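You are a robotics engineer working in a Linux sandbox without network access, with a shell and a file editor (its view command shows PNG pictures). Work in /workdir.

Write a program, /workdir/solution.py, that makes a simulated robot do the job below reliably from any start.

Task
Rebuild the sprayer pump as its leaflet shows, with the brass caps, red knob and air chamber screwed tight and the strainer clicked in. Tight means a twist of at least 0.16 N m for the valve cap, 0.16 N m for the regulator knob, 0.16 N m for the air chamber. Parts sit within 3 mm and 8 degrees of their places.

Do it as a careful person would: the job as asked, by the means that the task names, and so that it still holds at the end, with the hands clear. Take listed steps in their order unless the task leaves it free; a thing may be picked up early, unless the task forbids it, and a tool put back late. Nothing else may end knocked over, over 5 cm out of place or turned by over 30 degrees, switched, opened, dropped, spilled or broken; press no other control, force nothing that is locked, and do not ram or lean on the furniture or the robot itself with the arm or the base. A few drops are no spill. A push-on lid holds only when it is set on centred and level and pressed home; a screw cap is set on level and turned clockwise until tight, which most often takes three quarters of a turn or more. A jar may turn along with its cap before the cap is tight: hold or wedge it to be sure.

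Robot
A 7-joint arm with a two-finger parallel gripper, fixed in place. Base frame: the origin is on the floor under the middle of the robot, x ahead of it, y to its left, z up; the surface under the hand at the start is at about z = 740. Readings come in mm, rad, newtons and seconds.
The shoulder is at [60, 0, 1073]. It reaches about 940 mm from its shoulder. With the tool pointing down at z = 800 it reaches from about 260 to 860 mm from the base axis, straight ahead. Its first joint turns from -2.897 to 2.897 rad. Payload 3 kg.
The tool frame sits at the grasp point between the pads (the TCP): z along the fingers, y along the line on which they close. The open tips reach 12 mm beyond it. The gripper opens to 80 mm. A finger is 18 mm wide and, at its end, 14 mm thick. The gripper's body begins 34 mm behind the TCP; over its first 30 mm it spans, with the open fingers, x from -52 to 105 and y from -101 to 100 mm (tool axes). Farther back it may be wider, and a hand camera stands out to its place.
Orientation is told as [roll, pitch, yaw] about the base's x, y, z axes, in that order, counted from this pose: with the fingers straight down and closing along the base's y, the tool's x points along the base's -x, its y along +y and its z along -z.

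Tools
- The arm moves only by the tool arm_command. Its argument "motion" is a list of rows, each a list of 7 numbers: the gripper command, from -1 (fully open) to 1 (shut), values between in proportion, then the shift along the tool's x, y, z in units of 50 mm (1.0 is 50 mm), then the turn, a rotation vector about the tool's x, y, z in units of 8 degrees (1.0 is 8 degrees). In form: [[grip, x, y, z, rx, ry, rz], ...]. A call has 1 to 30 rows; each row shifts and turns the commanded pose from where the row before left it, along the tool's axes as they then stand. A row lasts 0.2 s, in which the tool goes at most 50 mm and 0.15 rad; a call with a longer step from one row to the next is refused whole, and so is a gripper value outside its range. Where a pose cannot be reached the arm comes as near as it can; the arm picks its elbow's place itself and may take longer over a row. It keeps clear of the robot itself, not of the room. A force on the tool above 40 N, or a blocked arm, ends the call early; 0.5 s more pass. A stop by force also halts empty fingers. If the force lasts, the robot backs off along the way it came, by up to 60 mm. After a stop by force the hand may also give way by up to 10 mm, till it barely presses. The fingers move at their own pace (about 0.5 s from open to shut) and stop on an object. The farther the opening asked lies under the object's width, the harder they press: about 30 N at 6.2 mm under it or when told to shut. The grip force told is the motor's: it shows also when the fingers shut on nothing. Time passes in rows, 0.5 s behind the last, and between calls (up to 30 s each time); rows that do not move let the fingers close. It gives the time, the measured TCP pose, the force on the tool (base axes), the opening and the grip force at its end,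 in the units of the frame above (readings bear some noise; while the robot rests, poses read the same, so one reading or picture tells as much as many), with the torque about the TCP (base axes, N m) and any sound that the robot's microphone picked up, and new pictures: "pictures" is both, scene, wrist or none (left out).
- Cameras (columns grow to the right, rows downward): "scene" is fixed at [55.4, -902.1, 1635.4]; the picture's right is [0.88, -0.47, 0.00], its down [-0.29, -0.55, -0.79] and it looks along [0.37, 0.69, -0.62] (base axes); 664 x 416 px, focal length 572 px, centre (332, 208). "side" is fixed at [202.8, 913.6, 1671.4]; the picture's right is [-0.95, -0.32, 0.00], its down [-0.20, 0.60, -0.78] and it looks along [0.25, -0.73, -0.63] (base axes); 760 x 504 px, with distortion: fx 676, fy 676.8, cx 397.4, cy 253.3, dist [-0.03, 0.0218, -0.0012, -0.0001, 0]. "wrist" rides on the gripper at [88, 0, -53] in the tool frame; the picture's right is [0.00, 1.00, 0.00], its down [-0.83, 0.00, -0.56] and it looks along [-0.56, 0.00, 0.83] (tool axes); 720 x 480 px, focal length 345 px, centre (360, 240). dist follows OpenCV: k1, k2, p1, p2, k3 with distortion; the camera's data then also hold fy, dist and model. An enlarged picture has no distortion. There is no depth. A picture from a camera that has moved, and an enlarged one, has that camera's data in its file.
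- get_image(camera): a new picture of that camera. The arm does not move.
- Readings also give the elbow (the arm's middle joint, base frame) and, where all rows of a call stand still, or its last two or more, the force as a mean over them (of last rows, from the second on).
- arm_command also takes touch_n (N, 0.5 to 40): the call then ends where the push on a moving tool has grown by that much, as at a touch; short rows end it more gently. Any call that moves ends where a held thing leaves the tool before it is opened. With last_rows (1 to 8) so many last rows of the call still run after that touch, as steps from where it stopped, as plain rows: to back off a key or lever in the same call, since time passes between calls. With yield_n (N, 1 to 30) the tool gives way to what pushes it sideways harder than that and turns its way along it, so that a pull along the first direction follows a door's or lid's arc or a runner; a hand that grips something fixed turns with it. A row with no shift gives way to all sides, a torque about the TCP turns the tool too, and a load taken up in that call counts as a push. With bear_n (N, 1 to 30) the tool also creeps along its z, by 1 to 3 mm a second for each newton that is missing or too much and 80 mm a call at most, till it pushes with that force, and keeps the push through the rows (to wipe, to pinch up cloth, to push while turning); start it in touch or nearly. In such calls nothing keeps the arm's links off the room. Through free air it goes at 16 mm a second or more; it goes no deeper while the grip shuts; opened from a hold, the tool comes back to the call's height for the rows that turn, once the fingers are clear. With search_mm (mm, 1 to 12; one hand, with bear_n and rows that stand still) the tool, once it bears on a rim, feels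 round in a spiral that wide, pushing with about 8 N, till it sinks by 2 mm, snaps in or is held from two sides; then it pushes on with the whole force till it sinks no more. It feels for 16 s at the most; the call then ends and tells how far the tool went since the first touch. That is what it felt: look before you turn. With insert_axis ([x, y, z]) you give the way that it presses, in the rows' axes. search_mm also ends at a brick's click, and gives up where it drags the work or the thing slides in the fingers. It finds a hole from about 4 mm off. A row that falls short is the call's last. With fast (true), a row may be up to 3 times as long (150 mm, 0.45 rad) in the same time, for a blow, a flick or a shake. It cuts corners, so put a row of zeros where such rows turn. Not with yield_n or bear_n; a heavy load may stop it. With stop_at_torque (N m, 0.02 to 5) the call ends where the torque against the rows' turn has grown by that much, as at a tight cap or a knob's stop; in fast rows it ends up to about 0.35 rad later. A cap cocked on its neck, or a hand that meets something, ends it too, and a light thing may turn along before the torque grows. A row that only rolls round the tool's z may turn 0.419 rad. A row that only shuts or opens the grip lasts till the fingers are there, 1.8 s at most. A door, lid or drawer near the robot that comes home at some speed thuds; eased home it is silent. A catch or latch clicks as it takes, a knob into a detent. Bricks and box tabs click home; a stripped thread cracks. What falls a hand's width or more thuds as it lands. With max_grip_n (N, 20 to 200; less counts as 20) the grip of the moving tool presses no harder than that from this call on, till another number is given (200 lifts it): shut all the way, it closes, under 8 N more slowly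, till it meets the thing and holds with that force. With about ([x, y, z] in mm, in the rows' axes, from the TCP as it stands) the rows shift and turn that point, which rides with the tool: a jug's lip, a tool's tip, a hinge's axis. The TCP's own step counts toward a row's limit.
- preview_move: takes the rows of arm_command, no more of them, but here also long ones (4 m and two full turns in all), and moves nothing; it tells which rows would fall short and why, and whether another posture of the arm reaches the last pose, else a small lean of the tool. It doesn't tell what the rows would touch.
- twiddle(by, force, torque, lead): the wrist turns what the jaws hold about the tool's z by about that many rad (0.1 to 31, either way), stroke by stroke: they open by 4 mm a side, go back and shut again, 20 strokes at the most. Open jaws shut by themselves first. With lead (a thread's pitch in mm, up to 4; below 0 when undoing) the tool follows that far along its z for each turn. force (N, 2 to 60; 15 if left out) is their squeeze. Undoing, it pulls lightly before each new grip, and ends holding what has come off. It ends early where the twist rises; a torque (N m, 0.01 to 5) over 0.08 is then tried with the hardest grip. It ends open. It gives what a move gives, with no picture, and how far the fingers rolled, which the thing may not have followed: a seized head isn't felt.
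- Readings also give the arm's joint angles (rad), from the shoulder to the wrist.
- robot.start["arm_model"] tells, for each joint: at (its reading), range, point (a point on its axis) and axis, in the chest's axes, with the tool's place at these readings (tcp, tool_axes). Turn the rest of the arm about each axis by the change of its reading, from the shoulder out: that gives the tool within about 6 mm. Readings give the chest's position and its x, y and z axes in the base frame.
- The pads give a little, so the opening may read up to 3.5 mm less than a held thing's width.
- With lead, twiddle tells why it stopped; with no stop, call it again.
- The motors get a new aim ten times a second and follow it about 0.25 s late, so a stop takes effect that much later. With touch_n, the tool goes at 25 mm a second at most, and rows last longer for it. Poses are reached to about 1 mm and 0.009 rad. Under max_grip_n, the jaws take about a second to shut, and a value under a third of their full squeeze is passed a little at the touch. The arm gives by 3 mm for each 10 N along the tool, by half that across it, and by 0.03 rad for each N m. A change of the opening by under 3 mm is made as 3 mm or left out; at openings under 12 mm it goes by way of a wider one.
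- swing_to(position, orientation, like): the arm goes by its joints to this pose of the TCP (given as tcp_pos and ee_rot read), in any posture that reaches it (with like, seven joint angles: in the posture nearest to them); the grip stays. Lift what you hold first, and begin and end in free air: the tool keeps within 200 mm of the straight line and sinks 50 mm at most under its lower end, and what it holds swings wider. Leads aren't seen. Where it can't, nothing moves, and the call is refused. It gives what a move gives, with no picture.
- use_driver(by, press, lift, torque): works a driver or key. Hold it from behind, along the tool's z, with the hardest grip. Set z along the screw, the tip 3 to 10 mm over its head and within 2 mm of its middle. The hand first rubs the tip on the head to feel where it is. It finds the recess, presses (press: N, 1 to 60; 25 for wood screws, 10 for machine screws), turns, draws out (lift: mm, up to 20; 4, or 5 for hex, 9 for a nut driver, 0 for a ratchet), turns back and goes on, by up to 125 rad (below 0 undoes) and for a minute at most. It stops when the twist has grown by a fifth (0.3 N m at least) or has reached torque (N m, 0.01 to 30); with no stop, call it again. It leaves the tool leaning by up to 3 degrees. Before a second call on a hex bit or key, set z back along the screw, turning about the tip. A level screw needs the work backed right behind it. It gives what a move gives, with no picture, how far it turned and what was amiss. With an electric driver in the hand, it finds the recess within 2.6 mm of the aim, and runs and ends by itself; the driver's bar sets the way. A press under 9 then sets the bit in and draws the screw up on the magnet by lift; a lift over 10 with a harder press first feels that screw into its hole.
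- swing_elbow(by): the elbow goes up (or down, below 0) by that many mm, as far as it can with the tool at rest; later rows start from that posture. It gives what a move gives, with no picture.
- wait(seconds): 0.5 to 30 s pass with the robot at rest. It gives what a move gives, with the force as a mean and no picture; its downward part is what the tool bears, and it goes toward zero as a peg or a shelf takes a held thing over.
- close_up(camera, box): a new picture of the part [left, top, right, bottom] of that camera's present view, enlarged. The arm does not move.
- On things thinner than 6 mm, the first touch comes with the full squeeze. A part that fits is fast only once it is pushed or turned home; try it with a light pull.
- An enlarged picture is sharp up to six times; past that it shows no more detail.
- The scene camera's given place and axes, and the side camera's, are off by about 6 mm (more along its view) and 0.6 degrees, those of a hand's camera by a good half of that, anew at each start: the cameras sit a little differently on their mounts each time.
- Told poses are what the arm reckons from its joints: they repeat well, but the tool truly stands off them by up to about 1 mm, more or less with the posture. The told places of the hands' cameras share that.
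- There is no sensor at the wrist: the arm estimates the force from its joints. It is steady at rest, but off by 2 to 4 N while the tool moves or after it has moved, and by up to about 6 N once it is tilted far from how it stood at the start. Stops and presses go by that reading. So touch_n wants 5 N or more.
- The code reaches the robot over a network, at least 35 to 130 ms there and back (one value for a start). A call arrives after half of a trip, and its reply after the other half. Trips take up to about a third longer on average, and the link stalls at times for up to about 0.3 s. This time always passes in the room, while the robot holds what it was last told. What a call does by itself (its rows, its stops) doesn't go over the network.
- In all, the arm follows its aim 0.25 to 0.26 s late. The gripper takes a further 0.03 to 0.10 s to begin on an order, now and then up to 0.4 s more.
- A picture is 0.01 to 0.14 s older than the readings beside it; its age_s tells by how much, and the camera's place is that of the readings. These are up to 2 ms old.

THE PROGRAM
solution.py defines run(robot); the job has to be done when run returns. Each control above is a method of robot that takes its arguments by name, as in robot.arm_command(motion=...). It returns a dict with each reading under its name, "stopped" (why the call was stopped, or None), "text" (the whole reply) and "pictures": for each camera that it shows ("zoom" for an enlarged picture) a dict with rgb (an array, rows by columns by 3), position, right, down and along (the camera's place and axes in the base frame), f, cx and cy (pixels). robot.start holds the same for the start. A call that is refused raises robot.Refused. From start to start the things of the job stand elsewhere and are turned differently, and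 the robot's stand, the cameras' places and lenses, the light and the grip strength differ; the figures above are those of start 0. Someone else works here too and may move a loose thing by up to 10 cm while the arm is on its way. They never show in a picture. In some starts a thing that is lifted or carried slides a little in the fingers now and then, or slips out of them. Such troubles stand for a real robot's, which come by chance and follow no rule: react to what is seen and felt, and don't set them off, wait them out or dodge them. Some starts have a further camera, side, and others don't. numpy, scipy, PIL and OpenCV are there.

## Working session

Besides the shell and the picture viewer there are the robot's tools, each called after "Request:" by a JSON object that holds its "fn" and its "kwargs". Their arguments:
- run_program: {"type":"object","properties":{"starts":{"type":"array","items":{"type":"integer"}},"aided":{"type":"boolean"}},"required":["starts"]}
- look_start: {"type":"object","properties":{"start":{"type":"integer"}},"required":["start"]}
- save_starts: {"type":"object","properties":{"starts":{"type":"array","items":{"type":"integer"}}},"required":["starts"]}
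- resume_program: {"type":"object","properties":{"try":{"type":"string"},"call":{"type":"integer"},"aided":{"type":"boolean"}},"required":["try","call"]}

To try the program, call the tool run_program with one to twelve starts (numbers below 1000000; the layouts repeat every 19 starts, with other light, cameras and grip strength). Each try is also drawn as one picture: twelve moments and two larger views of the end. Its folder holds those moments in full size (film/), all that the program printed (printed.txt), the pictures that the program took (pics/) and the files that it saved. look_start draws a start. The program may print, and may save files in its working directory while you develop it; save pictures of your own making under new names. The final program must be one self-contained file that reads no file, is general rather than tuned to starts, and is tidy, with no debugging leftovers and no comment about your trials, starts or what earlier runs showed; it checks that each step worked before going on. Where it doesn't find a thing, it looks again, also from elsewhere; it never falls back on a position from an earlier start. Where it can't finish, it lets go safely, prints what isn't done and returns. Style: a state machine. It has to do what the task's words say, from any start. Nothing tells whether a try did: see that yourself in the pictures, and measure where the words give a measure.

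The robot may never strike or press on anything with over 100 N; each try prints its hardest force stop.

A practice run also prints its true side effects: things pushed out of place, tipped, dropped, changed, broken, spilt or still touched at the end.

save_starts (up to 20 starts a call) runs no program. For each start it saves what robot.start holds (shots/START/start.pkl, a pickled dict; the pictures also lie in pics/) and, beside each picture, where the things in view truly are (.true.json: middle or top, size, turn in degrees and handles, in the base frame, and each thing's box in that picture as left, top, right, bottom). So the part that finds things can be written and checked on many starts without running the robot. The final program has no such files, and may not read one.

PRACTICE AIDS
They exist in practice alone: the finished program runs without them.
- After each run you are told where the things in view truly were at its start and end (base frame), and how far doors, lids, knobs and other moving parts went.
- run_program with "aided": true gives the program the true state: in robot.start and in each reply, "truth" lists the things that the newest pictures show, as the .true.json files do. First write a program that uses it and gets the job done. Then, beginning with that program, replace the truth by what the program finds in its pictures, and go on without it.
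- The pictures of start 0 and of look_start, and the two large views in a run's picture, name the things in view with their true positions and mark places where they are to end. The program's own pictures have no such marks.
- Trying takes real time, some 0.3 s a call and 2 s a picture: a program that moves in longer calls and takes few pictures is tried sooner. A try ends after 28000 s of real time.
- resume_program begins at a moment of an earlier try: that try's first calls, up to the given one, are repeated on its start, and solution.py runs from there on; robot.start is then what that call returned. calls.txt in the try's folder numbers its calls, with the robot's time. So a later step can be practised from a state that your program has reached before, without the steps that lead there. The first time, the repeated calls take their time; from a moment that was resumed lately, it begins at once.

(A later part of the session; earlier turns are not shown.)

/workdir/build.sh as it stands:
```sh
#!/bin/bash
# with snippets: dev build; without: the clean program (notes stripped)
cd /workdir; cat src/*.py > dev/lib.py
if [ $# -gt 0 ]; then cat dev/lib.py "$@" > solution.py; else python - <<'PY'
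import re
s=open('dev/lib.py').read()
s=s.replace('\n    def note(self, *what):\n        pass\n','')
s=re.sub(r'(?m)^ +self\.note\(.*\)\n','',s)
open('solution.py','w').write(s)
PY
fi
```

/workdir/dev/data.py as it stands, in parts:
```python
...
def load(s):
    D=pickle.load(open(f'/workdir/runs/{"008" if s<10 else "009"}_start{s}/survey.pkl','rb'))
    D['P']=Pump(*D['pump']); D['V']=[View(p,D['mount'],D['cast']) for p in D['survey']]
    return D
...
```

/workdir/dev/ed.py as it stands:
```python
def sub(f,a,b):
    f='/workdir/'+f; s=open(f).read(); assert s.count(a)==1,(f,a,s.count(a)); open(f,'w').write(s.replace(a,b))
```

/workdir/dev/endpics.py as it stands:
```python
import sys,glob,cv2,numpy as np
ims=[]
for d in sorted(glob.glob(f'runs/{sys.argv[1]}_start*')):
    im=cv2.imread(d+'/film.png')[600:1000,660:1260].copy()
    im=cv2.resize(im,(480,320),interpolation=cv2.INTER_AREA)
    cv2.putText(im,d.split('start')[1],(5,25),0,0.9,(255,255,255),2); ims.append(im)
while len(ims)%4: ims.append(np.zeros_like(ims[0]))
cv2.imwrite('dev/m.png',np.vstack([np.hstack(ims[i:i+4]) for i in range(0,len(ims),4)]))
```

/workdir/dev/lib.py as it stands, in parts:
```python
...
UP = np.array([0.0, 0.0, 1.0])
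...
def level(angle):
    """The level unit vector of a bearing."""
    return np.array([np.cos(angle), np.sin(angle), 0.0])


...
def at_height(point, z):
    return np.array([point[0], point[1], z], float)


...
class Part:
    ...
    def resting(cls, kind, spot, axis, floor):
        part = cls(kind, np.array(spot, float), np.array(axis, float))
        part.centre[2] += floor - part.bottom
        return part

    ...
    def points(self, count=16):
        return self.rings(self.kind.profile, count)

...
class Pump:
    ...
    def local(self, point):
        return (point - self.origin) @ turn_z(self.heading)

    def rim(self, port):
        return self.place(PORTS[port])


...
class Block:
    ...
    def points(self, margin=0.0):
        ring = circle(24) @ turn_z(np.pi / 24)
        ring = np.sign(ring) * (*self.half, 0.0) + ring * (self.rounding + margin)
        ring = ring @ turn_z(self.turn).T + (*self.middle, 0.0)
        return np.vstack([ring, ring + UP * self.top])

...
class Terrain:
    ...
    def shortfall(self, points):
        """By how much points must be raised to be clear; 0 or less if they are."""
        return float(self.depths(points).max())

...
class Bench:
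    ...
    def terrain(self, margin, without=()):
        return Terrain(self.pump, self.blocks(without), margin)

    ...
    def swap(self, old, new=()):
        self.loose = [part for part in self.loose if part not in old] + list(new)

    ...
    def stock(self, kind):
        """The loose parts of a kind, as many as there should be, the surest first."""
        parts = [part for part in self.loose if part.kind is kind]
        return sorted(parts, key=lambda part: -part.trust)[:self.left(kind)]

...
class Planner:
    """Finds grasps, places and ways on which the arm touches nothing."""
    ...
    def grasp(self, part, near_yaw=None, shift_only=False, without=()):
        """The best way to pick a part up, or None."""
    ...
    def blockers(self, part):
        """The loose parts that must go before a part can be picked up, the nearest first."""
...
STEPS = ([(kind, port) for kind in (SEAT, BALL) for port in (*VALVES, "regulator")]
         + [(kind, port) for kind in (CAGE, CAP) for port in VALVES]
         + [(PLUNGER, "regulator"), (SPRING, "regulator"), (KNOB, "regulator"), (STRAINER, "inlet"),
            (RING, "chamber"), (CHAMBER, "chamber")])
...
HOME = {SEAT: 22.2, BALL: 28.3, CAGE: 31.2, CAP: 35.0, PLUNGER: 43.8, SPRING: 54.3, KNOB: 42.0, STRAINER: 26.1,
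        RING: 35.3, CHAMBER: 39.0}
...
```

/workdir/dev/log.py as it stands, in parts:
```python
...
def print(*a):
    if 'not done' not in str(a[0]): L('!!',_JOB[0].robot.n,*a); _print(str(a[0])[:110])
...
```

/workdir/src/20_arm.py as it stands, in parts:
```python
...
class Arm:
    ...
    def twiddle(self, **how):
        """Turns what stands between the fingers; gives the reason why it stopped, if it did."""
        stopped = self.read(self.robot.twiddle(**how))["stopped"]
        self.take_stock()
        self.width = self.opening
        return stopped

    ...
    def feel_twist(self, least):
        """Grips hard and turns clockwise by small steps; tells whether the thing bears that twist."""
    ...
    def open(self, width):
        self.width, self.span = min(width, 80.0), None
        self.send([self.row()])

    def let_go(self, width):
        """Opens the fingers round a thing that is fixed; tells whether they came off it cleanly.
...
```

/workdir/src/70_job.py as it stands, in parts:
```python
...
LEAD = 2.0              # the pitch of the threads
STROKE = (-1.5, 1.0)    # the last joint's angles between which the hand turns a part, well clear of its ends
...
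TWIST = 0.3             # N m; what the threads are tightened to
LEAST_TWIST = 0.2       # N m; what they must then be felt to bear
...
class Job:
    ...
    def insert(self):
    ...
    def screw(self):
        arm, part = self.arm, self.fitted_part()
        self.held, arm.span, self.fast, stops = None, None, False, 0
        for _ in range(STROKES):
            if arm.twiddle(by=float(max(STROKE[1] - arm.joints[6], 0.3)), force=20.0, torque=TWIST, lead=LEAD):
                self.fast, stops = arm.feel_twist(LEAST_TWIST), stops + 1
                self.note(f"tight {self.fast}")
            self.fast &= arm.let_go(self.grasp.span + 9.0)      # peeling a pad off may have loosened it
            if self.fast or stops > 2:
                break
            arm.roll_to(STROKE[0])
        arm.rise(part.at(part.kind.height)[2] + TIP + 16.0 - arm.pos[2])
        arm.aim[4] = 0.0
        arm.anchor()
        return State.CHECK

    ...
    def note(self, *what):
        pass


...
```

```bash
cd /workdir && python - <<'EOF'
import sys,re; sys.path.insert(0,'dev')
from ed import sub
sub('src/70_job.py','''            if arm.twiddle(by=float(max(STROKE[1] - arm.joints[6], 0.3)), force=20.0, torque=TWIST, lead=LEAD):
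                self.fast, stops = arm.feel_twist(LEAST_TWIST), stops + 1
                self.note(f"tight {self.fast}")
            self.fast &= arm.let_go(self.grasp.span + 9.0)      # peeling a pad off may have loosened it
''','''            tight = False
            if arm.twiddle(by=float(max(STROKE[1] - arm.joints[6], 0.3)), force=20.0, torque=TWIST, lead=LEAD):
                tight, stops = arm.feel_twist(LEAST_TWIST), stops + 1
                self.note(f"tight {tight}")
            self.fast = arm.let_go(self.grasp.span + 9.0) and tight     # peeling a pad off may have loosened it
''')
EOF
./build.sh; cat dev/t42.py; ls dev/bench*.pkl | wc -l; nproc; cat src/50_bench.py
```

```text
# whole handling chain, offline, for parts that lie anywhere on the table
import sys; sys.path.insert(0,'/workdir/dev')
from t13 import *
def chain(B,K,p,step):
    PL=Planner(K,B); pump=B.pump; log=[]
    now=camera_pose(pump.place((-200.,20,380)),pump.heading,0.38)
    for n in range(5):
        g=PL.grasp(p)
        if g is None:
            PL.thorough=True; g=PL.grasp(p)
        if g is None: return log+['NOGRASP']
        log.append(f'{g.purpose.name[:2]}{g.pose[3]-bearing(p.centre):.1f}/{g.pose[4]:.1f}')
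        try: look=PL.look_pose(p.centre,g.pose[3],60.0,180.0,np.zeros(3))
        except Trouble: return log+['NOLOOK']
        easy=make_pose(level(bearing(look)) * 500.0 + UP * (TABLE_Z + 260.0), bearing(look))
        if not PL.route(now,look,60) and not PL.route(easy,look,60): return log+['NOWAY-look']
        clear = B.terrain(4.0).shortfall(placed(hand_points(g.opening), g.pose))
        over=raised(g.pose,max(clear, p.points()[:, 2].max() - g.pose[2] + TIP + 6.0))
        if not PL.route(look,over,60):
            log.append('(withdraw)')
            if not PL.route(easy,over,60): return log+['NOWAY-over']
        if any(K.solve(raised(g.pose,h)) is None for h in (30,60,90,120)): log.append('(norise)')
        held=in_hand(p,g.pose[:3],tool_axes(*g.pose[3:])); B.swap([p]); now=raised(g.pose,12)
        if g.purpose is Purpose.FIT:
            rim=pump.rim(step[1])
            try: pose=PL.stance(held,rim,g.span+6,now[3])
            except Trouble: return log+['NOSTANCE']
            if not PL.route(now,raised(pose,20),g.span,held): return log+['NOWAY-port']
            return log
        try: pose=PL.put_down(held,g.purpose,now)
        except Trouble: return log+['NOROOM']
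        p=PL.come_to_rest(in_room(held,pose[:3],tool_axes(*pose[3:])),g.purpose); B.swap([],[p]); now=raised(pose,40)
    return log+['LOOP']
if __name__=='__main__':
    seed,count,zone=int(sys.argv[1]),int(sys.argv[2]),sys.argv[3]; rng=np.random.default_rng(seed); bad=0
    for i in range(count):
        s=int(rng.integers(19)); B,K=load(s); n=int(rng.integers(len(STEPS))); kind=STEPS[n][0]
        for k,port in STEPS[:n]:
            st=B.stock(k); B.swap(st[:1]); B.fitted.append(Part.resting(k,B.pump.rim(port),UP,B.pump.origin[2]+HOME[k]))
        B.swap(B.stock(kind)[:1])
        T=B.terrain(kind.height/2+4 if kind.height>2*kind.radius else kind.radius+4)
        while True:
            loc=np.array([rng.uniform(-400,-250),rng.uniform(-250,250),0]) if zone=='near' else np.array([rng.uniform(-400,150),rng.uniform(-520,430),0])
            c=B.pump.place(loc)
            if T.shortfall(c[None]+UP*2)<=0: break
        modes=['up']+(['lie','lie'] if kind not in (SEAT,BALL,RING) else [])+(['inv'] if kind in LIES_FROM else [])
        if kind in (STRAINER,CHAMBER): modes=['lie']
        mode=modes[int(rng.integers(len(modes)))]
        axis=UP if mode=='up' else -UP if mode=='inv' else level(rng.uniform(0,6.28))
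        p=Part.resting(kind,c,axis,B.pump.origin[2])
        if mode=='lie': p=Part.resting(kind,c,p.laid(),B.pump.origin[2])
        p=replace(p,trust=1.0); B.swap([],[p])
        log=chain(B,K,p,STEPS[n]); fail=log[-1][:2] in('NO','LO'); bad+=fail
        if fail or any(t[0]=='(' for t in log): print(s,kind.name.split()[-1],mode,loc[:2].round(),f'r{np.hypot(*c[:2]):.0f}',' '.join(log),flush=True)
    print('bad',bad,'of',count)
19
2


CLOSE_TRUST = 1.1       # only a look from close by earns a part more trust than this


class Terrain:
    """The heights of all that stands on the table, widened by a margin."""
    CORNER, SIZE = np.array([-600.0, -800.0]), (1600, 1100)

    def __init__(self, pump, blocks, margin, floor=1.2):
        self.pump = pump
        self.heights = np.full(self.SIZE, floor, np.float32)
        for block in sorted(blocks, key=lambda b: b.top):
            paint(self.heights, block.points(margin)[:24, :2] - self.CORNER, float(max(block.top + margin, floor)))

    def depths(self, points):
        """How far under its surface each point lies."""
        local = self.pump.local(points)
        columns, rows = np.round(np.clip(local[:, :2] - self.CORNER, 0, np.subtract(self.SIZE[::-1], 1))).astype(int).T
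        return self.heights[rows, columns] - local[:, 2]

    def shortfall(self, points):
        """By how much points must be raised to be clear; 0 or less if they are."""
        return float(self.depths(points).max())

    def hides(self, points, eye):
        """For each point, whether it stands between that and an eye."""
        ways = (eye - points) / (eye[2] - points[:, 2:])
        return np.any([self.depths(points + ways * rise) > 0 for rise in np.arange(4.0, 90.0, 5.0)], axis=0)


@dataclass
class Bench:
    """What is known of the table: the pump, the parts fitted to it and the loose ones."""
    pump: Pump
    leaflet: Leaflet = field(default_factory=Leaflet)
    loose: list = field(default_factory=list)
    fitted: list = field(default_factory=list)
    refuted: list = field(default_factory=list)     # parts that a close look did not find where they seemed to be
    upset: set = field(default_factory=set)         # kinds of which a part has been out of the hand's control

    def blocks_of(self, part):
        blocks, axis = [], part.axis @ turn_z(self.pump.heading)
        for _, profile in part.kind.pieces:
            low, high, radius = profile[0][0], profile[-1][0], max(r for _, r in profile)
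            middle = self.pump.local(part.at((low + high) / 2))
            top = self.pump.local(part.rings(profile, 16))[:, 2].max()
            run = np.hypot(*axis[:2]) * (high - low) / 2
            rounding = radius * abs(axis[2])
            blocks.append(Block(middle[:2], (run, radius - rounding), rounding, top, turn=np.arctan2(axis[1], axis[0])))
        return blocks

    def blocks(self, without=()):
        parts = [block for part in self.loose + self.fitted if part not in without for block in self.blocks_of(part)]
        return FIXTURES + OTHER_JOBS + self.leaflet.blocks() + parts

    def terrain(self, margin, without=()):
        return Terrain(self.pump, self.blocks(without), margin)

    def airway(self):
        """The terrain for travel, which also keeps over loose parts that are not where they were seen."""
        return Terrain(self.pump, self.blocks(), margin=12.0, floor=49.0)

    def sight(self, view, opening):
        """A view in which all but the loose parts is accounted for."""
        sight = Sight(view, opening)
        for block in FIXTURES:
            if block.colours:
                sight.ignore(self.pump.place(block.points()), block.colours)
        for part in self.fitted:
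            sight.ignore(part.points())
        for points in [self.leaflet.points()] + [block.points() for block in OTHER_JOBS[:2]]:
            sight.hidden |= sight.covered(self.pump.place(points), 1.5)
        spots = self.pump.local(view.on_plane(view.grid(), self.pump.origin[2]))[..., :2]
        sight.hidden |= np.any((spots < TABLE_AREA[0]) | (spots > TABLE_AREA[1]), axis=-1)
        return sight

    def hide_foreground(self, sight, part):
        """Rules out those pixels of a sight in which something may stand in front of a part."""
        others = [block for other in self.loose + self.fitted if other is not part for block in self.blocks_of(other)]
        eye = sight.view.eye
        for block in FIXTURES + others:
            points = self.pump.place(block.points())
            nearer = np.min((points - part.centre) @ unit(at_height(part.centre - eye, 0.0))) < 0.0
            if nearer and points[:, 2].max() > part.bottom + 2.0 and apart(points.mean(axis=0), part.centre) < 150.0:
                sight.hidden |= sight.covered(points, 1.0)

    def floor_at(self, view, pixel, rise):
        """The height of what a part rests on, if its middle is seen at a pixel and lies so far above that."""
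        for block in (RING_BAR, RACK, RED_PLATE):
            floor = self.pump.origin[2] + block.top
            if block.holds(self.pump.local(view.on_plane(pixel, floor + rise)), 3.0):
                return floor
        return self.pump.origin[2]

    def update(self, sight):
        """Takes in what a sight shows of the loose parts: they may be new, moved or gone."""
        self.loose = [part for part in self.loose if sight.shown_share(part) < 0.9 or sight.colour_share(part) > 0.25]
        for part in self.loose:
            if sight.shown_share(part) < 0.7:
                sight.ignore(part.points())
        for part in find_parts(sight, self):
            if part.match < 0.48 or sight.shown_share(part) < 0.4:
                continue
            part.trust = part.match * sight.shown_share(part) ** 2 * sight.view.scale(part.centre) ** 0.3
            if any(overlap(part, other) and part.trust < 1.15 * other.trust for other in self.refuted):
                continue
            rivals = [other for other in self.loose if overlap(part, other)]
            if all(part.trust > other.trust or sight.colour_share(other) < 0.5 < sight.shown_share(other)
                   for other in rivals):
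                self.swap(rivals, [part])

    def swap(self, old, new=()):
        self.loose = [part for part in self.loose if part not in old] + list(new)

    def left(self, kind):
        return kind.count - sum(part.kind is kind for part in self.fitted)

    def unfitted(self):
        return [kind for kind in KINDS if self.left(kind)]

    def stock(self, kind):
        """The loose parts of a kind, as many as there should be, the surest first."""
        parts = [part for part in self.loose if part.kind is kind]
        return sorted(parts, key=lambda part: -part.trust)[:self.left(kind)]

    def others(self, kind):
        """The loose parts that are surely of another kind."""
        return [part for other in KINDS for part in self.stock(other) if other is not kind and part.trust > 0.5]

    def surplus(self):
        """Things seen only from afar that are one too many of their kind, the surest first."""
        parts = [part for part in self.loose if part not in self.stock(part.kind) and part.trust < CLOSE_TRUST]
        return sorted(parts, key=lambda part: -part.trust)

    def missing(self):
        return [kind for kind in KINDS if len(self.stock(kind)) < self.left(kind)]


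def overlap(a, b):
    """Whether two parts would stand in each other, so that they must be one thing."""
    spines = [np.array([part.at(height) for height in np.linspace(0.25, 0.75, 4) * part.kind.height])[:, :2]
              for part in (a, b)]
    gap = np.linalg.norm(spines[0][:, None] - spines[1], axis=-1).min()
    return gap < 0.6 * sum(min(max(r for _, r in profile) for _, profile in part.kind.pieces) for part in (a, b))
```

```bash
cd /workdir && cat > dev/t61.py <<'EOF'
# offline: the part that is due is moved by 5-10 cm
import sys; sys.path.insert(0,'/workdir/dev')
from t42 import *
seed,count=int(sys.argv[1]),int(sys.argv[2]); rng=np.random.default_rng(seed); bad=0
for i in range(count):
    s=int(rng.integers(19)); B,K=load(s); n=int(rng.integers(len(STEPS))); kind=STEPS[n][0]
    for k,port in STEPS[:n]:
        st=sorted(B.stock(k),key=lambda p:np.hypot(*p.centre[:2])); B.swap(st[:1]); B.fitted.append(Part.resting(k,B.pump.rim(port),UP,B.pump.origin[2]+HOME[k]))
    st=sorted(B.stock(kind),key=lambda p:np.hypot(*p.centre[:2]))
    if not st: continue
    p0=st[0]; B.swap([p0])
    T=B.terrain(kind.height/2+8 if p0.lying else kind.radius+8)
    for _ in range(200):
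        c=at_height(p0.centre+level(rng.uniform(0,6.28))*rng.uniform(50,100),B.pump.origin[2])
        if T.shortfall(c[None]+UP*2)<=0: break
    p=replace(Part.resting(kind,c,p0.axis,B.pump.origin[2]),trust=1.0); B.swap([],[p])
    PL=Planner(K,B); g=PL.grasp(p); tag=''
    if g is None:
        bl=PL.blockers(p)
        if any(PL.grasp(b,shift_only=True) for b in bl): continue
        PL.thorough=True; g=PL.grasp(p)
        if g is None and any(PL.grasp(b,shift_only=True) for b in PL.blockers(p)): continue
    if g is None:
        bad+=1; print(s,n,kind.name.split()[-1],B.pump.local(c)[:2].round(),f'reach{np.linalg.norm(p.centre-K.points[0]*(1,1,0)-(0,0,1073)):.0f}',flush=True)
        pickle.dump((B,K,p),open(f'dev/mv_{seed}_{i}.pkl','wb'))
print('bad',bad,'of',count)
EOF
(timeout 550 python dev/t61.py 1 400 > /tmp/a.txt &  timeout 550 python dev/t61.py 2 400 > /tmp/b.txt; wait); cat /tmp/a.txt /tmp/b.txt | tr '\n' ';'
```

```text
9 13 cap [ 127. -422.] reach960;5 15 spring [244. 440.] reach936;14 3 seat [278. 250.] reach985;10 16 knob [239. 270.] reach952;16 13 cap [ 215. -357.] reach975;17 7 ball [150. 456.] reach935;1 10 cage [243. 240.] reach916;bad 7 of 400;7 13 cap [ 154. -393.] reach1000;16 13 cap [ 209. -305.] reach948;11 13 cap [ 136. -349.] reach982;11 3 seat [281. 415.] reach966;4 19 chamber [ 143. -276.] reach959;1 10 cage [246. 245.] reach920;3 13 cap [ 221. -304.] reach957;7 13 cap [ 121. -413.] reach982;11 3 seat [326. 363.] reach998;2 13 cap [ 236. -370.] reach999;3 10 cage [262. 344.] reach967;bad 11 of 400;
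```

```bash
cd /workdir && rm -f dev/mv_*.pkl; ./build.sh && awk 'length>120' solution.py; python -c "import solution" && cp solution.py dev/solution_060.py && rm -rf dev/src_060 && cp -r src dev/src_060
```

```text
(no output)
```

Request:
{"fn": "run_program", "kwargs": {"starts": [113,114,115,116,117,118,119,120,121,122,123,124]}}

```text
start 113: the program ran to its end; ended at 1713 s after 900 calls; force stops 0; side effects: none; picture: runs/060_start113/film.png
truly, at the start (base frame, mm): valve seat middle [538.0, -155.0, 744.0], turned -10.0 degrees; valve ball middle [603.0, 174.0, 748.0], turned -47.0 degrees; valve seat middle [774.0, 57.0, 744.0], turned 98.0 degrees; valve ball middle [773.0, 271.0, 748.0], turned 166.0 degrees; valve seat middle [750.0, 252.0, 744.0], turned 72.0 degrees; valve ball middle [578.0, 3.0, 748.0], turned -123.0 degrees; valve seat middle [438.0, 209.0, 744.0], turned -95.0 degrees; valve ball middle [735.0, 209.0, 748.0], turned 33.0 degrees; valve cage middle [814.0, 242.0, 751.0], turned 22.0 degrees; valve cage middle [567.0, 109.0, 751.0], turned -47.0 degrees; valve cage middle [859.0, 246.0, 751.0], turned -4.0 degrees; regulator plunger middle [600.0, 287.0, 754.0], turned -162.0 degrees; regulator spring middle [591.0, 226.0, 751.0], turned -8.0 degrees; sealing ring middle [680.0, -285.0, 757.0], turned -90.0 degrees; valve cap middle [509.0, -63.0, 751.0], turned -169.0 degrees; valve cap middle [585.0, -485.0, 751.0], turned -165.0 degrees
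truly, at the end (base frame, mm): valve seat middle [630.0, -174.0, 766.0], turned 8.0 degrees; valve ball middle [630.0, -174.0, 776.0], turned -52.0 degrees; valve seat middle [630.0, -46.0, 766.0], turned 96.0 degrees; valve ball middle [698.0, -38.0, 776.0], turned 155.0 degrees; valve seat middle [698.0, -38.0, 766.0], turned 64.0 degrees; valve ball middle [630.0, -110.0, 776.0], turned -127.0 degrees; valve ball middle [630.0, -46.0, 776.0], turned 53.0 degrees; valve cage middle [630.0, -110.0, 782.0], turned -16.0 degrees; valve cage middle [630.0, -46.0, 782.0], turned -54.0 degrees; valve cage middle [631.0, -174.0, 782.0], turned -28.0 degrees; regulator plunger middle [697.0, -38.0, 798.0], turned -169.0 degrees; regulator spring middle [697.0, -39.0, 805.0], turned -20.0 degrees; sealing ring middle [697.0, -111.0, 777.0], turned -87.0 degrees; valve cap middle [630.0, -46.0, 786.0], turned -164.0 degrees; valve cap middle [630.0, -110.0, 786.0], turned -162.0 degrees; valve cap middle [630.0, -174.0, 786.0], turned -129.0 degrees

start 114: the program ran to its end; ended at 1681 s after 917 calls; force stops 0; side effects: none; picture: runs/060_start114/film.png
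truly, at the start (base frame, mm): valve seat middle [767.0, -124.0, 744.0], turned 46.0 degrees; valve ball middle [550.0, 207.0, 748.0], turned 165.0 degrees; valve seat middle [826.0, 133.0, 744.0], turned 154.0 degrees; valve ball middle [587.0, 209.0, 748.0], turned -107.0 degrees; valve seat middle [747.0, -66.0, 744.0], turned 153.0 degrees; valve ball middle [572.0, 274.0, 748.0], turned -109.0 degrees; valve seat middle [775.0, 20.0, 744.0], turned -170.0 degrees; valve ball middle [541.0, 237.0, 748.0], turned -92.0 degrees; valve cage middle [421.0, 132.0, 751.0], turned 94.0 degrees; valve cage middle [700.0, 39.0, 751.0], turned 45.0 degrees; valve cage middle [410.0, -7.0, 751.0], turned -4.0 degrees; regulator plunger middle [779.0, 259.0, 754.0], turned -142.0 degrees; regulator spring middle [777.0, 125.0, 751.0], turned 44.0 degrees; sealing ring middle [680.0, -285.0, 757.0], turned -90.0 degrees; valve cap middle [491.0, -37.0, 751.0], turned -106.0 degrees; valve cap middle [774.0, -217.0, 751.0], turned -17.0 degrees
truly, at the end (base frame, mm): valve seat middle [630.0, -110.0, 766.0], turned 50.0 degrees; valve ball middle [698.0, -37.0, 776.0], turned 45.0 degrees; valve seat middle [698.0, -37.0, 766.0], turned 150.0 degrees; valve ball middle [630.0, -46.0, 776.0], turned -77.0 degrees; valve seat middle [630.0, -174.0, 766.0], turned 154.0 degrees; valve ball middle [630.0, -110.0, 776.0], turned -110.0 degrees; valve seat middle [630.0, -46.0, 766.0], turned 179.0 degrees; valve ball middle [630.0, -174.0, 776.0], turned -165.0 degrees; valve cage middle [630.0, -110.0, 782.0], turned 93.0 degrees; valve cage middle [630.0, -173.0, 782.0], turned 45.0 degrees; valve cage middle [630.0, -46.0, 782.0], turned -8.0 degrees; regulator plunger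 middle [699.0, -39.0, 798.0], turned -146.0 degrees; regulator spring middle [700.0, -39.0, 805.0], turned 53.0 degrees; sealing ring middle [698.0, -110.0, 777.0], turned -87.0 degrees; valve cap middle [630.0, -110.0, 786.0], turned -82.0 degrees; valve cap middle [630.0, -46.0, 786.0], turned -15.0 degrees
the valve seat is not home
the valve seat is not home
the air chamber seems to have been moved

start 115: the program ran to its end; ended at 1639 s after 878 calls; force stops 0; side effects: none; picture: runs/060_start115/film.png
truly, at the start (base frame, mm): valve seat middle [771.0, -71.0, 744.0], turned -114.0 degrees; valve ball middle [563.0, -47.0, 748.0], turned -172.0 degrees; valve seat middle [419.0, 44.0, 744.0], turned 174.0 degrees; valve ball middle [589.0, 7.0, 748.0], turned -68.0 degrees; valve seat middle [530.0, 81.0, 744.0], turned -44.0 degrees; valve ball middle [751.0, 95.0, 748.0], turned -59.0 degrees; valve seat middle [542.0, 6.0, 744.0], turned -37.0 degrees; valve ball middle [790.0, 38.0, 748.0], turned -165.0 degrees; valve cage middle [855.0, 155.0, 751.0], turned -94.0 degrees; valve cage middle [474.0, 114.0, 751.0], turned 44.0 degrees; valve cage middle [680.0, 287.0, 751.0], turned 35.0 degrees; regulator plunger middle [572.0, 182.0, 754.0], turned -167.0 degrees; regulator spring middle [505.0, 237.0, 751.0], turned 53.0 degrees; sealing ring middle [680.0, -285.0, 757.0], turned -90.0 degrees; valve cap middle [509.0, -466.0, 751.0], turned 65.0 degrees; valve cap middle [543.0, -124.0, 751.0], turned -45.0 degrees
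truly, at the end (base frame, mm): valve seat middle [698.0, -38.0, 766.0], turned -134.0 degrees; valve ball middle [630.0, -46.0, 776.0], turned -170.0 degrees; valve seat middle [630.0, -46.0, 766.0], turned 171.0 degrees; valve ball middle [698.0, -38.0, 776.0], turned -98.0 degrees; valve seat middle [630.0, -110.0, 766.0], turned -44.0 degrees; valve ball middle [630.0, -110.0, 776.0], turned -47.0 degrees; valve seat middle [630.0, -174.0, 766.0], turned -42.0 degrees; valve ball middle [630.0, -174.0, 776.0], turned -153.0 degrees; valve cage middle [630.0, -174.0, 782.0], turned -112.0 degrees; valve cage middle [630.0, -46.0, 782.0], turned 44.0 degrees; valve cage middle [630.0, -110.0, 782.0], turned 30.0 degrees; regulator plunger middle [699.0, -38.0, 798.0], turned -170.0 degrees; regulator spring middle [700.0, -38.0, 805.0], turned 52.0 degrees; sealing ring middle [698.0, -110.0, 777.0], turned -88.0 degrees; valve cap middle [630.0, -174.0, 786.0], turned 66.0 degrees; valve cap middle [630.0, -46.0, 786.0], turned -45.0 degrees
the valve cage seems to have been moved
the valve cage is not where it was
the sealing ring seems to have been moved

start 116: the program ran to its end; ended at 1705 s after 889 calls; force stops 0; side effects: none; picture: runs/060_start116/film.png
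truly, at the start (base frame, mm): valve seat middle [721.0, 135.0, 744.0], turned 44.0 degrees; valve ball middle [674.0, 290.0, 748.0], turned -156.0 degrees; valve seat middle [446.0, 274.0, 744.0], turned 29.0 degrees; valve ball middle [596.0, 79.0, 748.0], turned -104.0 degrees; valve seat middle [784.0, -187.0, 744.0], turned 1.0 degrees; valve ball middle [789.0, 137.0, 748.0], turned -64.0 degrees; valve seat middle [781.0, 14.0, 744.0], turned -69.0 degrees; valve ball middle [510.0, -112.0, 748.0], turned -174.0 degrees; valve cage middle [794.0, 84.0, 751.0], turned -11.0 degrees; valve cage middle [523.0, 37.0, 751.0], turned -146.0 degrees; valve cage middle [750.0, 218.0, 751.0], turned -66.0 degrees; regulator plunger middle [469.0, -38.0, 754.0], turned -124.0 degrees; regulator spring middle [729.0, 342.0, 751.0], turned -114.0 degrees; sealing ring middle [680.0, -235.0, 757.0], turned -90.0 degrees; valve cap middle [539.0, -29.0, 751.0], turned -73.0 degrees; valve cap middle [578.0, -242.0, 751.0], turned 147.0 degrees
truly, at the end (base frame, mm): valve seat middle [630.0, 4.0, 766.0], turned 27.0 degrees; valve ball middle [630.0, -60.0, 776.0], turned -143.0 degrees; valve seat middle [630.0, -60.0, 766.0], turned 19.0 degrees; valve ball middle [699.0, 12.0, 776.0], turned -104.0 degrees; valve seat middle [630.0, -124.0, 766.0], turned -4.0 degrees; valve ball middle [630.0, 4.0, 776.0], turned -174.0 degrees; valve seat middle [699.0, 12.0, 766.0], turned -65.0 degrees; valve ball middle [630.0, -124.0, 776.0], turned -173.0 degrees; valve cage middle [630.0, 4.0, 782.0], turned -17.0 degrees; valve cage middle [631.0, -124.0, 782.0], turned -153.0 degrees; valve cage middle [630.0, -60.0, 782.0], turned -69.0 degrees; regulator plunger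 middle [698.0, 12.0, 798.0], turned -117.0 degrees; regulator spring middle [697.0, 11.0, 805.0], turned -115.0 degrees; sealing ring middle [698.0, -59.0, 777.0], turned -87.0 degrees; valve cap middle [630.0, 4.0, 786.0], turned -69.0 degrees; valve cap middle [630.0, -60.0, 786.0], turned 136.0 degrees
the regulator spring seems to have been moved
the regulator spring is not where it was

start 117: the program ran to its end; ended at 1746 s after 917 calls; force stops 0; side effects: none; picture: runs/060_start117/film.png
truly, at the start (base frame, mm): valve seat middle [773.0, 160.0, 744.0], turned 31.0 degrees; valve ball middle [815.0, 173.0, 748.0], turned -99.0 degrees; valve seat middle [504.0, 234.0, 744.0], turned 92.0 degrees; valve ball middle [581.0, 80.0, 748.0], turned 84.0 degrees; valve seat middle [729.0, 104.0, 744.0], turned -14.0 degrees; valve ball middle [753.0, 208.0, 748.0], turned -89.0 degrees; valve seat middle [745.0, 2.0, 744.0], turned 7.0 degrees; valve ball middle [595.0, 196.0, 748.0], turned 127.0 degrees; valve cage middle [852.0, 282.0, 751.0], turned 21.0 degrees; valve cage middle [421.0, 200.0, 751.0], turned -167.0 degrees; valve cage middle [528.0, 39.0, 751.0], turned 25.0 degrees; regulator plunger middle [460.0, -66.0, 754.0], turned -89.0 degrees; regulator spring middle [617.0, 310.0, 751.0], turned -137.0 degrees; sealing ring middle [680.0, -235.0, 757.0], turned -90.0 degrees; valve cap middle [786.0, -121.0, 751.0], turned 120.0 degrees; valve cap middle [857.0, -309.0, 751.0], turned -4.0 degrees
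truly, at the end (base frame, mm): valve seat middle [630.0, -60.0, 766.0], turned 27.0 degrees; valve ball middle [698.0, 13.0, 776.0], turned -89.0 degrees; valve seat middle [630.0, 4.0, 766.0], turned 101.0 degrees; valve ball middle [630.0, -60.0, 776.0], turned 92.0 degrees; valve seat middle [630.0, -124.0, 766.0], turned -18.0 degrees; valve ball middle [630.0, 4.0, 776.0], turned -59.0 degrees; valve seat middle [698.0, 13.0, 766.0], turned 6.0 degrees; valve ball middle [630.0, -124.0, 776.0], turned 131.0 degrees; valve cage middle [630.0, -123.0, 782.0], turned 9.0 degrees; valve cage middle [630.0, -60.0, 782.0], turned -172.0 degrees; valve cage middle [630.0, 5.0, 782.0], turned 20.0 degrees; regulator plunger middle [699.0, 12.0, 798.0], turned -89.0 degrees; regulator spring middle [700.0, 11.0, 805.0], turned -145.0 degrees; sealing ring middle [699.0, -59.0, 777.0], turned -86.0 degrees; valve cap middle [630.0, 4.0, 786.0], turned 121.0 degrees; valve cap middle [630.0, -124.0, 786.0], turned 15.0 degrees

start 118: the program ran to its end; ended at 1659 s after 893 calls; force stops 0; side effects: none; picture: runs/060_start118/film.png
truly, at the start (base frame, mm): valve seat middle [595.0, -37.0, 744.0], turned -49.0 degrees; valve ball middle [819.0, -16.0, 748.0], turned 63.0 degrees; valve seat middle [552.0, -248.0, 744.0], turned -45.0 degrees; valve ball middle [628.0, -91.0, 748.0], turned -73.0 degrees; valve seat middle [632.0, 125.0, 744.0], turned 114.0 degrees; valve ball middle [734.0, -271.0, 754.0], turned -8.0 degrees; valve seat middle [779.0, 38.0, 744.0], turned -40.0 degrees; valve ball middle [635.0, 68.0, 748.0], turned 60.0 degrees; valve cage middle [813.0, -59.0, 751.0], turned 107.0 degrees; valve cage middle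 [833.0, -115.0, 751.0], turned 138.0 degrees; valve cage middle [484.0, -164.0, 751.0], turned 58.0 degrees; regulator plunger middle [835.0, 71.0, 754.0], turned -50.0 degrees; regulator spring middle [769.0, 106.0, 751.0], turned 62.0 degrees; sealing ring middle [732.0, -332.0, 757.0], turned -87.0 degrees; valve cap middle [808.0, -336.0, 751.0], turned -64.0 degrees; valve cap middle [651.0, -360.0, 751.0], turned -5.0 degrees
truly, at the end (base frame, mm): valve seat middle [748.0, -88.0, 766.0], turned -59.0 degrees; valve ball middle [680.0, -224.0, 776.0], turned 63.0 degrees; valve seat middle [680.0, -224.0, 766.0], turned -53.0 degrees; valve ball middle [680.0, -160.0, 776.0], turned -84.0 degrees; valve seat middle [680.0, -160.0, 766.0], turned 103.0 degrees; valve ball middle [748.0, -88.0, 776.0], turned -151.0 degrees; valve seat middle [680.0, -96.0, 766.0], turned -49.0 degrees; valve ball middle [680.0, -96.0, 776.0], turned 66.0 degrees; valve cage middle [680.0, -160.0, 782.0], turned 107.0 degrees; valve cage middle [680.0, -96.0, 782.0], turned 137.0 degrees; valve cage middle [680.0, -223.0, 782.0], turned 59.0 degrees; regulator plunger middle [748.0, -87.0, 798.0], turned -54.0 degrees; regulator spring middle [747.0, -86.0, 805.0], turned 56.0 degrees; sealing ring middle [748.0, -160.0, 777.0], turned -85.0 degrees; valve cap middle [680.0, -224.0, 786.0], turned -68.0 degrees; valve cap middle [680.0, -160.0, 786.0], turned -7.0 degrees

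start 119: the program ran to its end; ended at 1693 s after 897 calls; force stops 1, the hardest at 40 N; side effects: none; picture: runs/060_start119/film.png
truly, at the start (base frame, mm): valve seat middle [780.0, -282.0, 744.0], turned -59.0 degrees; valve ball middle [763.0, 67.0, 748.0], turned 72.0 degrees; valve seat middle [723.0, 21.0, 744.0], turned 82.0 degrees; valve ball middle [606.0, 179.0, 748.0], turned 167.0 degrees; valve seat middle [568.0, -332.0, 744.0], turned 83.0 degrees; valve ball middle [779.0, -102.0, 748.0], turned -4.0 degrees; valve seat middle [539.0, -108.0, 744.0], turned -130.0 degrees; valve ball middle [735.0, -360.0, 748.0], turned -168.0 degrees; valve cage middle [803.0, 179.0, 751.0], turned -177.0 degrees; valve cage middle [793.0, -230.0, 751.0], turned 64.0 degrees; valve cage middle [863.0, 76.0, 751.0], turned 132.0 degrees; regulator plunger middle [785.0, -161.0, 754.0], turned 134.0 degrees; regulator spring middle [931.0, 146.0, 751.0], turned 134.0 degrees; sealing ring middle [680.0, -385.0, 757.0], turned -90.0 degrees; valve cap middle [455.0, -397.0, 751.0], turned -150.0 degrees; valve cap middle [477.0, -230.0, 751.0], turned 87.0 degrees
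truly, at the end (base frame, mm): valve seat middle [630.0, -210.0, 766.0], turned -54.0 degrees; valve ball middle [630.0, -146.0, 776.0], turned 79.0 degrees; valve seat middle [630.0, -146.0, 766.0], turned 77.0 degrees; valve ball middle [630.0, -274.0, 776.0], turned 133.0 degrees; valve seat middle [698.0, -138.0, 766.0], turned 153.0 degrees; valve ball middle [630.0, -210.0, 776.0], turned 35.0 degrees; valve seat middle [630.0, -274.0, 766.0], turned -139.0 degrees; valve ball middle [698.0, -138.0, 776.0], turned -107.0 degrees; valve cage middle [631.0, -146.0, 782.0], turned 177.0 degrees; valve cage middle [630.0, -210.0, 782.0], turned 61.0 degrees; valve cage middle [630.0, -274.0, 782.0], turned 121.0 degrees; regulator plunger middle [698.0, -137.0, 798.0], turned 129.0 degrees; regulator spring middle [697.0, -137.0, 805.0], turned 92.0 degrees; sealing ring middle [697.0, -210.0, 777.0], turned -91.0 degrees; valve cap middle [630.0, -210.0, 786.0], turned -145.0 degrees; valve cap middle [630.0, -274.0, 786.0], turned 79.0 degrees

start 120: the program ran to its end; ended at 1770 s after 924 calls; force stops 0; side effects: none; picture: runs/060_start120/film.png
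truly, at the start (base frame, mm): valve seat middle [466.0, -16.0, 744.0], turned 67.0 degrees; valve ball middle [607.0, 329.0, 748.0], turned -178.0 degrees; valve seat middle [773.0, 280.0, 744.0], turned -51.0 degrees; valve ball middle [527.0, 303.0, 748.0], turned -34.0 degrees; valve seat middle [708.0, 152.0, 744.0], turned -54.0 degrees; valve ball middle [820.0, 38.0, 748.0], turned 91.0 degrees; valve seat middle [497.0, 208.0, 744.0], turned 74.0 degrees; valve ball middle [800.0, -12.0, 748.0], turned 14.0 degrees; valve cage middle [526.0, -27.0, 751.0], turned -85.0 degrees; valve cage middle [787.0, 194.0, 751.0], turned 72.0 degrees; valve cage middle [630.0, 383.0, 751.0], turned 147.0 degrees; regulator plunger middle [746.0, -88.0, 754.0], turned 171.0 degrees; regulator spring middle [772.0, 89.0, 751.0], turned 73.0 degrees; sealing ring middle [680.0, -185.0, 757.0], turned -90.0 degrees; valve cap middle [740.0, -249.0, 751.0], turned -161.0 degrees; valve cap middle [691.0, -342.0, 751.0], turned 166.0 degrees
truly, at the end (base frame, mm): valve seat middle [630.0, 54.0, 766.0], turned 66.0 degrees; valve ball middle [630.0, -10.0, 776.0], turned -171.0 degrees; valve seat middle [630.0, -74.0, 766.0], turned -52.0 degrees; valve ball middle [630.0, 54.0, 776.0], turned -79.0 degrees; valve seat middle [698.0, 62.0, 766.0], turned -66.0 degrees; valve ball middle [698.0, 62.0, 776.0], turned 69.0 degrees; valve seat middle [630.0, -10.0, 766.0], turned 63.0 degrees; valve ball middle [630.0, -74.0, 776.0], turned -28.0 degrees; valve cage middle [630.0, -74.0, 782.0], turned -79.0 degrees; valve cage middle [630.0, 54.0, 782.0], turned 73.0 degrees; valve cage middle [630.0, -10.0, 782.0], turned 141.0 degrees; regulator plunger middle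 [699.0, 62.0, 798.0], turned 163.0 degrees; regulator spring middle [699.0, 61.0, 805.0], turned 81.0 degrees; sealing ring middle [697.0, -10.0, 777.0], turned -84.0 degrees; valve cap middle [630.0, -10.0, 786.0], turned -161.0 degrees; valve cap middle [630.0, 54.0, 786.0], turned 170.0 degrees

start 121: the program ran to its end; ended at 1833 s after 998 calls; force stops 0; side effects: none; picture: runs/060_start121/film.png
truly, at the start (base frame, mm): valve seat middle [550.0, 258.0, 744.0], turned 143.0 degrees; valve ball middle [450.0, 373.0, 748.0], turned -177.0 degrees; valve seat middle [527.0, 318.0, 744.0], turned -115.0 degrees; valve ball middle [392.0, 791.0, 748.0], turned 3.0 degrees; valve seat middle [318.0, 543.0, 744.0], turned 101.0 degrees; valve ball middle [736.0, 445.0, 748.0], turned 49.0 degrees; valve seat middle [414.0, 706.0, 744.0], turned -43.0 degrees; valve ball middle [406.0, 754.0, 748.0], turned 26.0 degrees; valve cage middle [631.0, 529.0, 751.0], turned 25.0 degrees; valve cage middle [685.0, 484.0, 751.0], turned -69.0 degrees; valve cage middle [369.0, 405.0, 751.0], turned -179.0 degrees; regulator plunger middle [464.0, 438.0, 754.0], turned -118.0 degrees; regulator spring middle [472.0, 691.0, 751.0], turned 179.0 degrees; sealing ring middle [718.0, 315.0, 757.0], turned -45.0 degrees; valve cap middle [592.0, 152.0, 751.0], turned -139.0 degrees; valve cap middle [907.0, 220.0, 751.0], turned 135.0 degrees
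truly, at the end (base frame, mm): valve seat middle [604.0, 358.0, 766.0], turned 141.0 degrees; valve ball middle [514.0, 449.0, 776.0], turned 163.0 degrees; valve seat middle [559.0, 403.0, 766.0], turned -92.0 degrees; valve ball middle [556.0, 502.0, 776.0], turned 135.0 degrees; valve seat middle [514.0, 449.0, 766.0], turned 93.0 degrees; valve ball middle [559.0, 403.0, 776.0], turned 81.0 degrees; valve seat middle [556.0, 502.0, 766.0], turned -91.0 degrees; valve ball middle [604.0, 358.0, 776.0], turned 18.0 degrees; valve cage middle [514.0, 448.0, 782.0], turned 27.0 degrees; valve cage middle [604.0, 358.0, 782.0], turned -72.0 degrees; valve cage middle [559.0, 403.0, 782.0], turned 177.0 degrees; regulator plunger middle [556.0, 502.0, 798.0], turned -115.0 degrees; regulator spring middle [557.0, 502.0, 805.0], turned 156.0 degrees; sealing ring middle [607.0, 452.0, 777.0], turned -42.0 degrees; valve cap middle [513.0, 448.0, 786.0], turned -139.0 degrees; valve cap middle [604.0, 358.0, 786.0], turned 135.0 degrees

start 122: the program ran to its end; ended at 1672 s after 895 calls; force stops 0; side effects: none; picture: runs/060_start122/film.png
truly, at the start (base frame, mm): valve seat middle [575.0, 302.0, 744.0], turned 104.0 degrees; valve ball middle [511.0, -45.0, 748.0], turned 85.0 degrees; valve seat middle [696.0, 333.0, 744.0], turned -82.0 degrees; valve ball middle [539.0, 23.0, 748.0], turned 8.0 degrees; valve seat middle [543.0, 85.0, 744.0], turned 33.0 degrees; valve ball middle [712.0, 227.0, 748.0], turned 95.0 degrees; valve seat middle [505.0, 314.0, 744.0], turned -68.0 degrees; valve ball middle [538.0, 130.0, 748.0], turned 11.0 degrees; valve cage middle [590.0, 181.0, 751.0], turned -85.0 degrees; valve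 cage middle [401.0, 241.0, 751.0], turned 20.0 degrees; valve cage middle [738.0, 150.0, 751.0], turned 20.0 degrees; regulator plunger middle [505.0, 215.0, 754.0], turned -74.0 degrees; regulator spring middle [874.0, 210.0, 751.0], turned -172.0 degrees; sealing ring middle [680.0, -235.0, 757.0], turned -90.0 degrees; valve cap middle [776.0, 81.0, 751.0], turned 49.0 degrees; valve cap middle [606.0, -289.0, 751.0], turned -112.0 degrees
truly, at the end (base frame, mm): valve seat middle [630.0, 4.0, 766.0], turned 96.0 degrees; valve ball middle [698.0, 13.0, 776.0], turned 17.0 degrees; valve seat middle [630.0, -124.0, 766.0], turned -82.0 degrees; valve ball middle [630.0, -60.0, 776.0], turned 0.0 degrees; valve seat middle [698.0, 12.0, 766.0], turned 50.0 degrees; valve ball middle [630.0, -124.0, 776.0], turned 118.0 degrees; valve seat middle [630.0, -60.0, 766.0], turned -75.0 degrees; valve ball middle [630.0, 4.0, 776.0], turned 14.0 degrees; valve cage middle [631.0, 4.0, 782.0], turned -93.0 degrees; valve cage middle [630.0, -124.0, 782.0], turned 12.0 degrees; valve cage middle [630.0, -60.0, 782.0], turned 11.0 degrees; regulator plunger middle [697.0, 11.0, 798.0], turned -82.0 degrees; regulator spring middle [696.0, 11.0, 805.0], turned -175.0 degrees; sealing ring middle [697.0, -60.0, 777.0], turned -84.0 degrees; valve cap middle [630.0, 4.0, 786.0], turned 44.0 degrees; valve cap middle [630.0, -124.0, 786.0], turned -107.0 degrees
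insert: the part has slipped out of the fingers

start 123: the program ran to its end; ended at 1604 s after 872 calls; force stops 0; side effects: none; picture: runs/060_start123/film.png
truly, at the start (base frame, mm): valve seat middle [517.0, 48.0, 744.0], turned 36.0 degrees; valve ball middle [600.0, 219.0, 748.0], turned -32.0 degrees; valve seat middle [777.0, 178.0, 744.0], turned -72.0 degrees; valve ball middle [688.0, 200.0, 748.0], turned 124.0 degrees; valve seat middle [700.0, 185.0, 744.0], turned 165.0 degrees; valve ball middle [562.0, -100.0, 748.0], turned 2.0 degrees; valve seat middle [482.0, -120.0, 744.0], turned -73.0 degrees; valve ball middle [764.0, -12.0, 748.0], turned -3.0 degrees; valve cage middle [637.0, 281.0, 751.0], turned -172.0 degrees; valve cage middle [566.0, 50.0, 751.0], turned 14.0 degrees; valve cage middle [736.0, 114.0, 751.0], turned -85.0 degrees; regulator plunger middle [563.0, -34.0, 754.0], turned -175.0 degrees; regulator spring middle [710.0, 241.0, 751.0], turned -6.0 degrees; sealing ring middle [680.0, -285.0, 757.0], turned -90.0 degrees; valve cap middle [767.0, -191.0, 751.0], turned 101.0 degrees; valve cap middle [583.0, -276.0, 751.0], turned 117.0 degrees
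truly, at the end (base frame, mm): valve seat middle [630.0, -174.0, 766.0], turned 33.0 degrees; valve ball middle [698.0, -38.0, 776.0], turned -31.0 degrees; valve seat middle [630.0, -110.0, 766.0], turned -77.0 degrees; valve ball middle [630.0, -46.0, 776.0], turned 127.0 degrees; valve seat middle [698.0, -38.0, 766.0], turned 164.0 degrees; valve ball middle [630.0, -110.0, 776.0], turned 4.0 degrees; valve seat middle [630.0, -46.0, 766.0], turned -71.0 degrees; valve ball middle [630.0, -174.0, 776.0], turned -49.0 degrees; valve cage middle [631.0, -109.0, 782.0], turned -178.0 degrees; valve cage middle [630.0, -174.0, 782.0], turned 12.0 degrees; valve cage middle [630.0, -45.0, 782.0], turned -89.0 degrees; regulator plunger middle [698.0, -37.0, 798.0], turned -174.0 degrees; regulator spring middle [697.0, -37.0, 805.0], turned -10.0 degrees; sealing ring middle [698.0, -109.0, 777.0], turned -87.0 degrees; valve cap middle [630.0, -46.0, 786.0], turned 103.0 degrees; valve cap middle [630.0, -110.0, 786.0], turned 134.0 degrees

start 124: the program ran to its end; ended at 1735 s after 953 calls; force stops 0; side effects: none; picture: runs/060_start124/film.png
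truly, at the start (base frame, mm): valve seat middle [576.0, -104.0, 744.0], turned 134.0 degrees; valve ball middle [602.0, 264.0, 748.0], turned 155.0 degrees; valve seat middle [775.0, 399.0, 744.0], turned 8.0 degrees; valve ball middle [725.0, 399.0, 748.0], turned 130.0 degrees; valve seat middle [746.0, 29.0, 744.0], turned 107.0 degrees; valve ball middle [447.0, 100.0, 748.0], turned 162.0 degrees; valve seat middle [419.0, 221.0, 744.0], turned -169.0 degrees; valve ball middle [496.0, 229.0, 748.0], turned 174.0 degrees; valve cage middle [542.0, 361.0, 751.0], turned -151.0 degrees; valve cage middle [528.0, 167.0, 751.0], turned -71.0 degrees; valve cage middle [432.0, 296.0, 751.0], turned -74.0 degrees; regulator plunger middle [731.0, 315.0, 754.0], turned -87.0 degrees; regulator spring middle [489.0, 102.0, 751.0], turned 85.0 degrees; sealing ring middle [680.0, -135.0, 757.0], turned -90.0 degrees; valve cap middle [565.0, 54.0, 751.0], turned 172.0 degrees; valve cap middle [494.0, -70.0, 751.0], turned 98.0 degrees
truly, at the end (base frame, mm): valve seat middle [630.0, 40.0, 766.0], turned 134.0 degrees; valve ball middle [630.0, 104.0, 776.0], turned 160.0 degrees; valve seat middle [698.0, 112.0, 766.0], turned 2.0 degrees; valve ball middle [630.0, -24.0, 776.0], turned 131.0 degrees; valve seat middle [630.0, -24.0, 766.0], turned 120.0 degrees; valve ball middle [630.0, 40.0, 776.0], turned 160.0 degrees; valve seat middle [630.0, 104.0, 766.0], turned 179.0 degrees; valve ball middle [698.0, 112.0, 776.0], turned 163.0 degrees; valve cage middle [631.0, -24.0, 782.0], turned -151.0 degrees; valve cage middle [630.0, 105.0, 782.0], turned -70.0 degrees; valve cage middle [630.0, 40.0, 782.0], turned -78.0 degrees; regulator plunger middle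 [699.0, 113.0, 798.0], turned -90.0 degrees; regulator spring middle [699.0, 113.0, 805.0], turned 83.0 degrees; valve cap middle [630.0, 104.0, 786.0], turned -168.0 degrees; valve cap middle [630.0, -24.0, 786.0], turned 75.0 degrees; valve cap middle [630.0, 40.0, 786.0], turned -13.0 degrees
insert: the seat has slid in the fingers
insert: the valve cap does not go in
```

```bash
cd /workdir; python dev/endpics.py 060; ls runs/060_start124/pics | grep png | tail -14 | tr '\n' ' '; ls runs/060_start124/film; ls runs/060_start113/pics | grep png | sed -n 14,45p | tr '\n' ' '
```

```text
880_wrist.png 881_zoom.png 885_zoom.png 896_zoom.png 910_zoom.png 914_wrist.png 915_zoom.png 919_zoom.png 938_wrist.png 939_zoom.png 942_zoom.png 955_wrist.png 956_zoom.png 959_zoom.png 00_0s.png
01_64s.png
02_114s.png
03_165s.png
04_265s.png
05_402s.png
06_619s.png
07_824s.png
08_1022s.png
09_1194s.png
10_1474s.png
11_1735s.png
030_wrist.png 033_wrist.png 036_wrist.png 038_wrist.png 043_wrist.png 044_zoom.png 049_zoom.png 060_zoom.png 074_zoom.png 078_wrist.png 079_zoom.png 082_zoom.png 096_zoom.png 112_zoom.png 116_wrist.png 117_zoom.png 121_zoom.png 129_zoom.png 144_zoom.png 149_wrist.png 150_zoom.png 155_zoom.png 164_zoom.png 179_zoom.png 183_wrist.png 184_zoom.png 189_zoom.png 213_zoom.png 217_wrist.png 218_zoom.png 221_zoom.png 247_zoom.png 
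```

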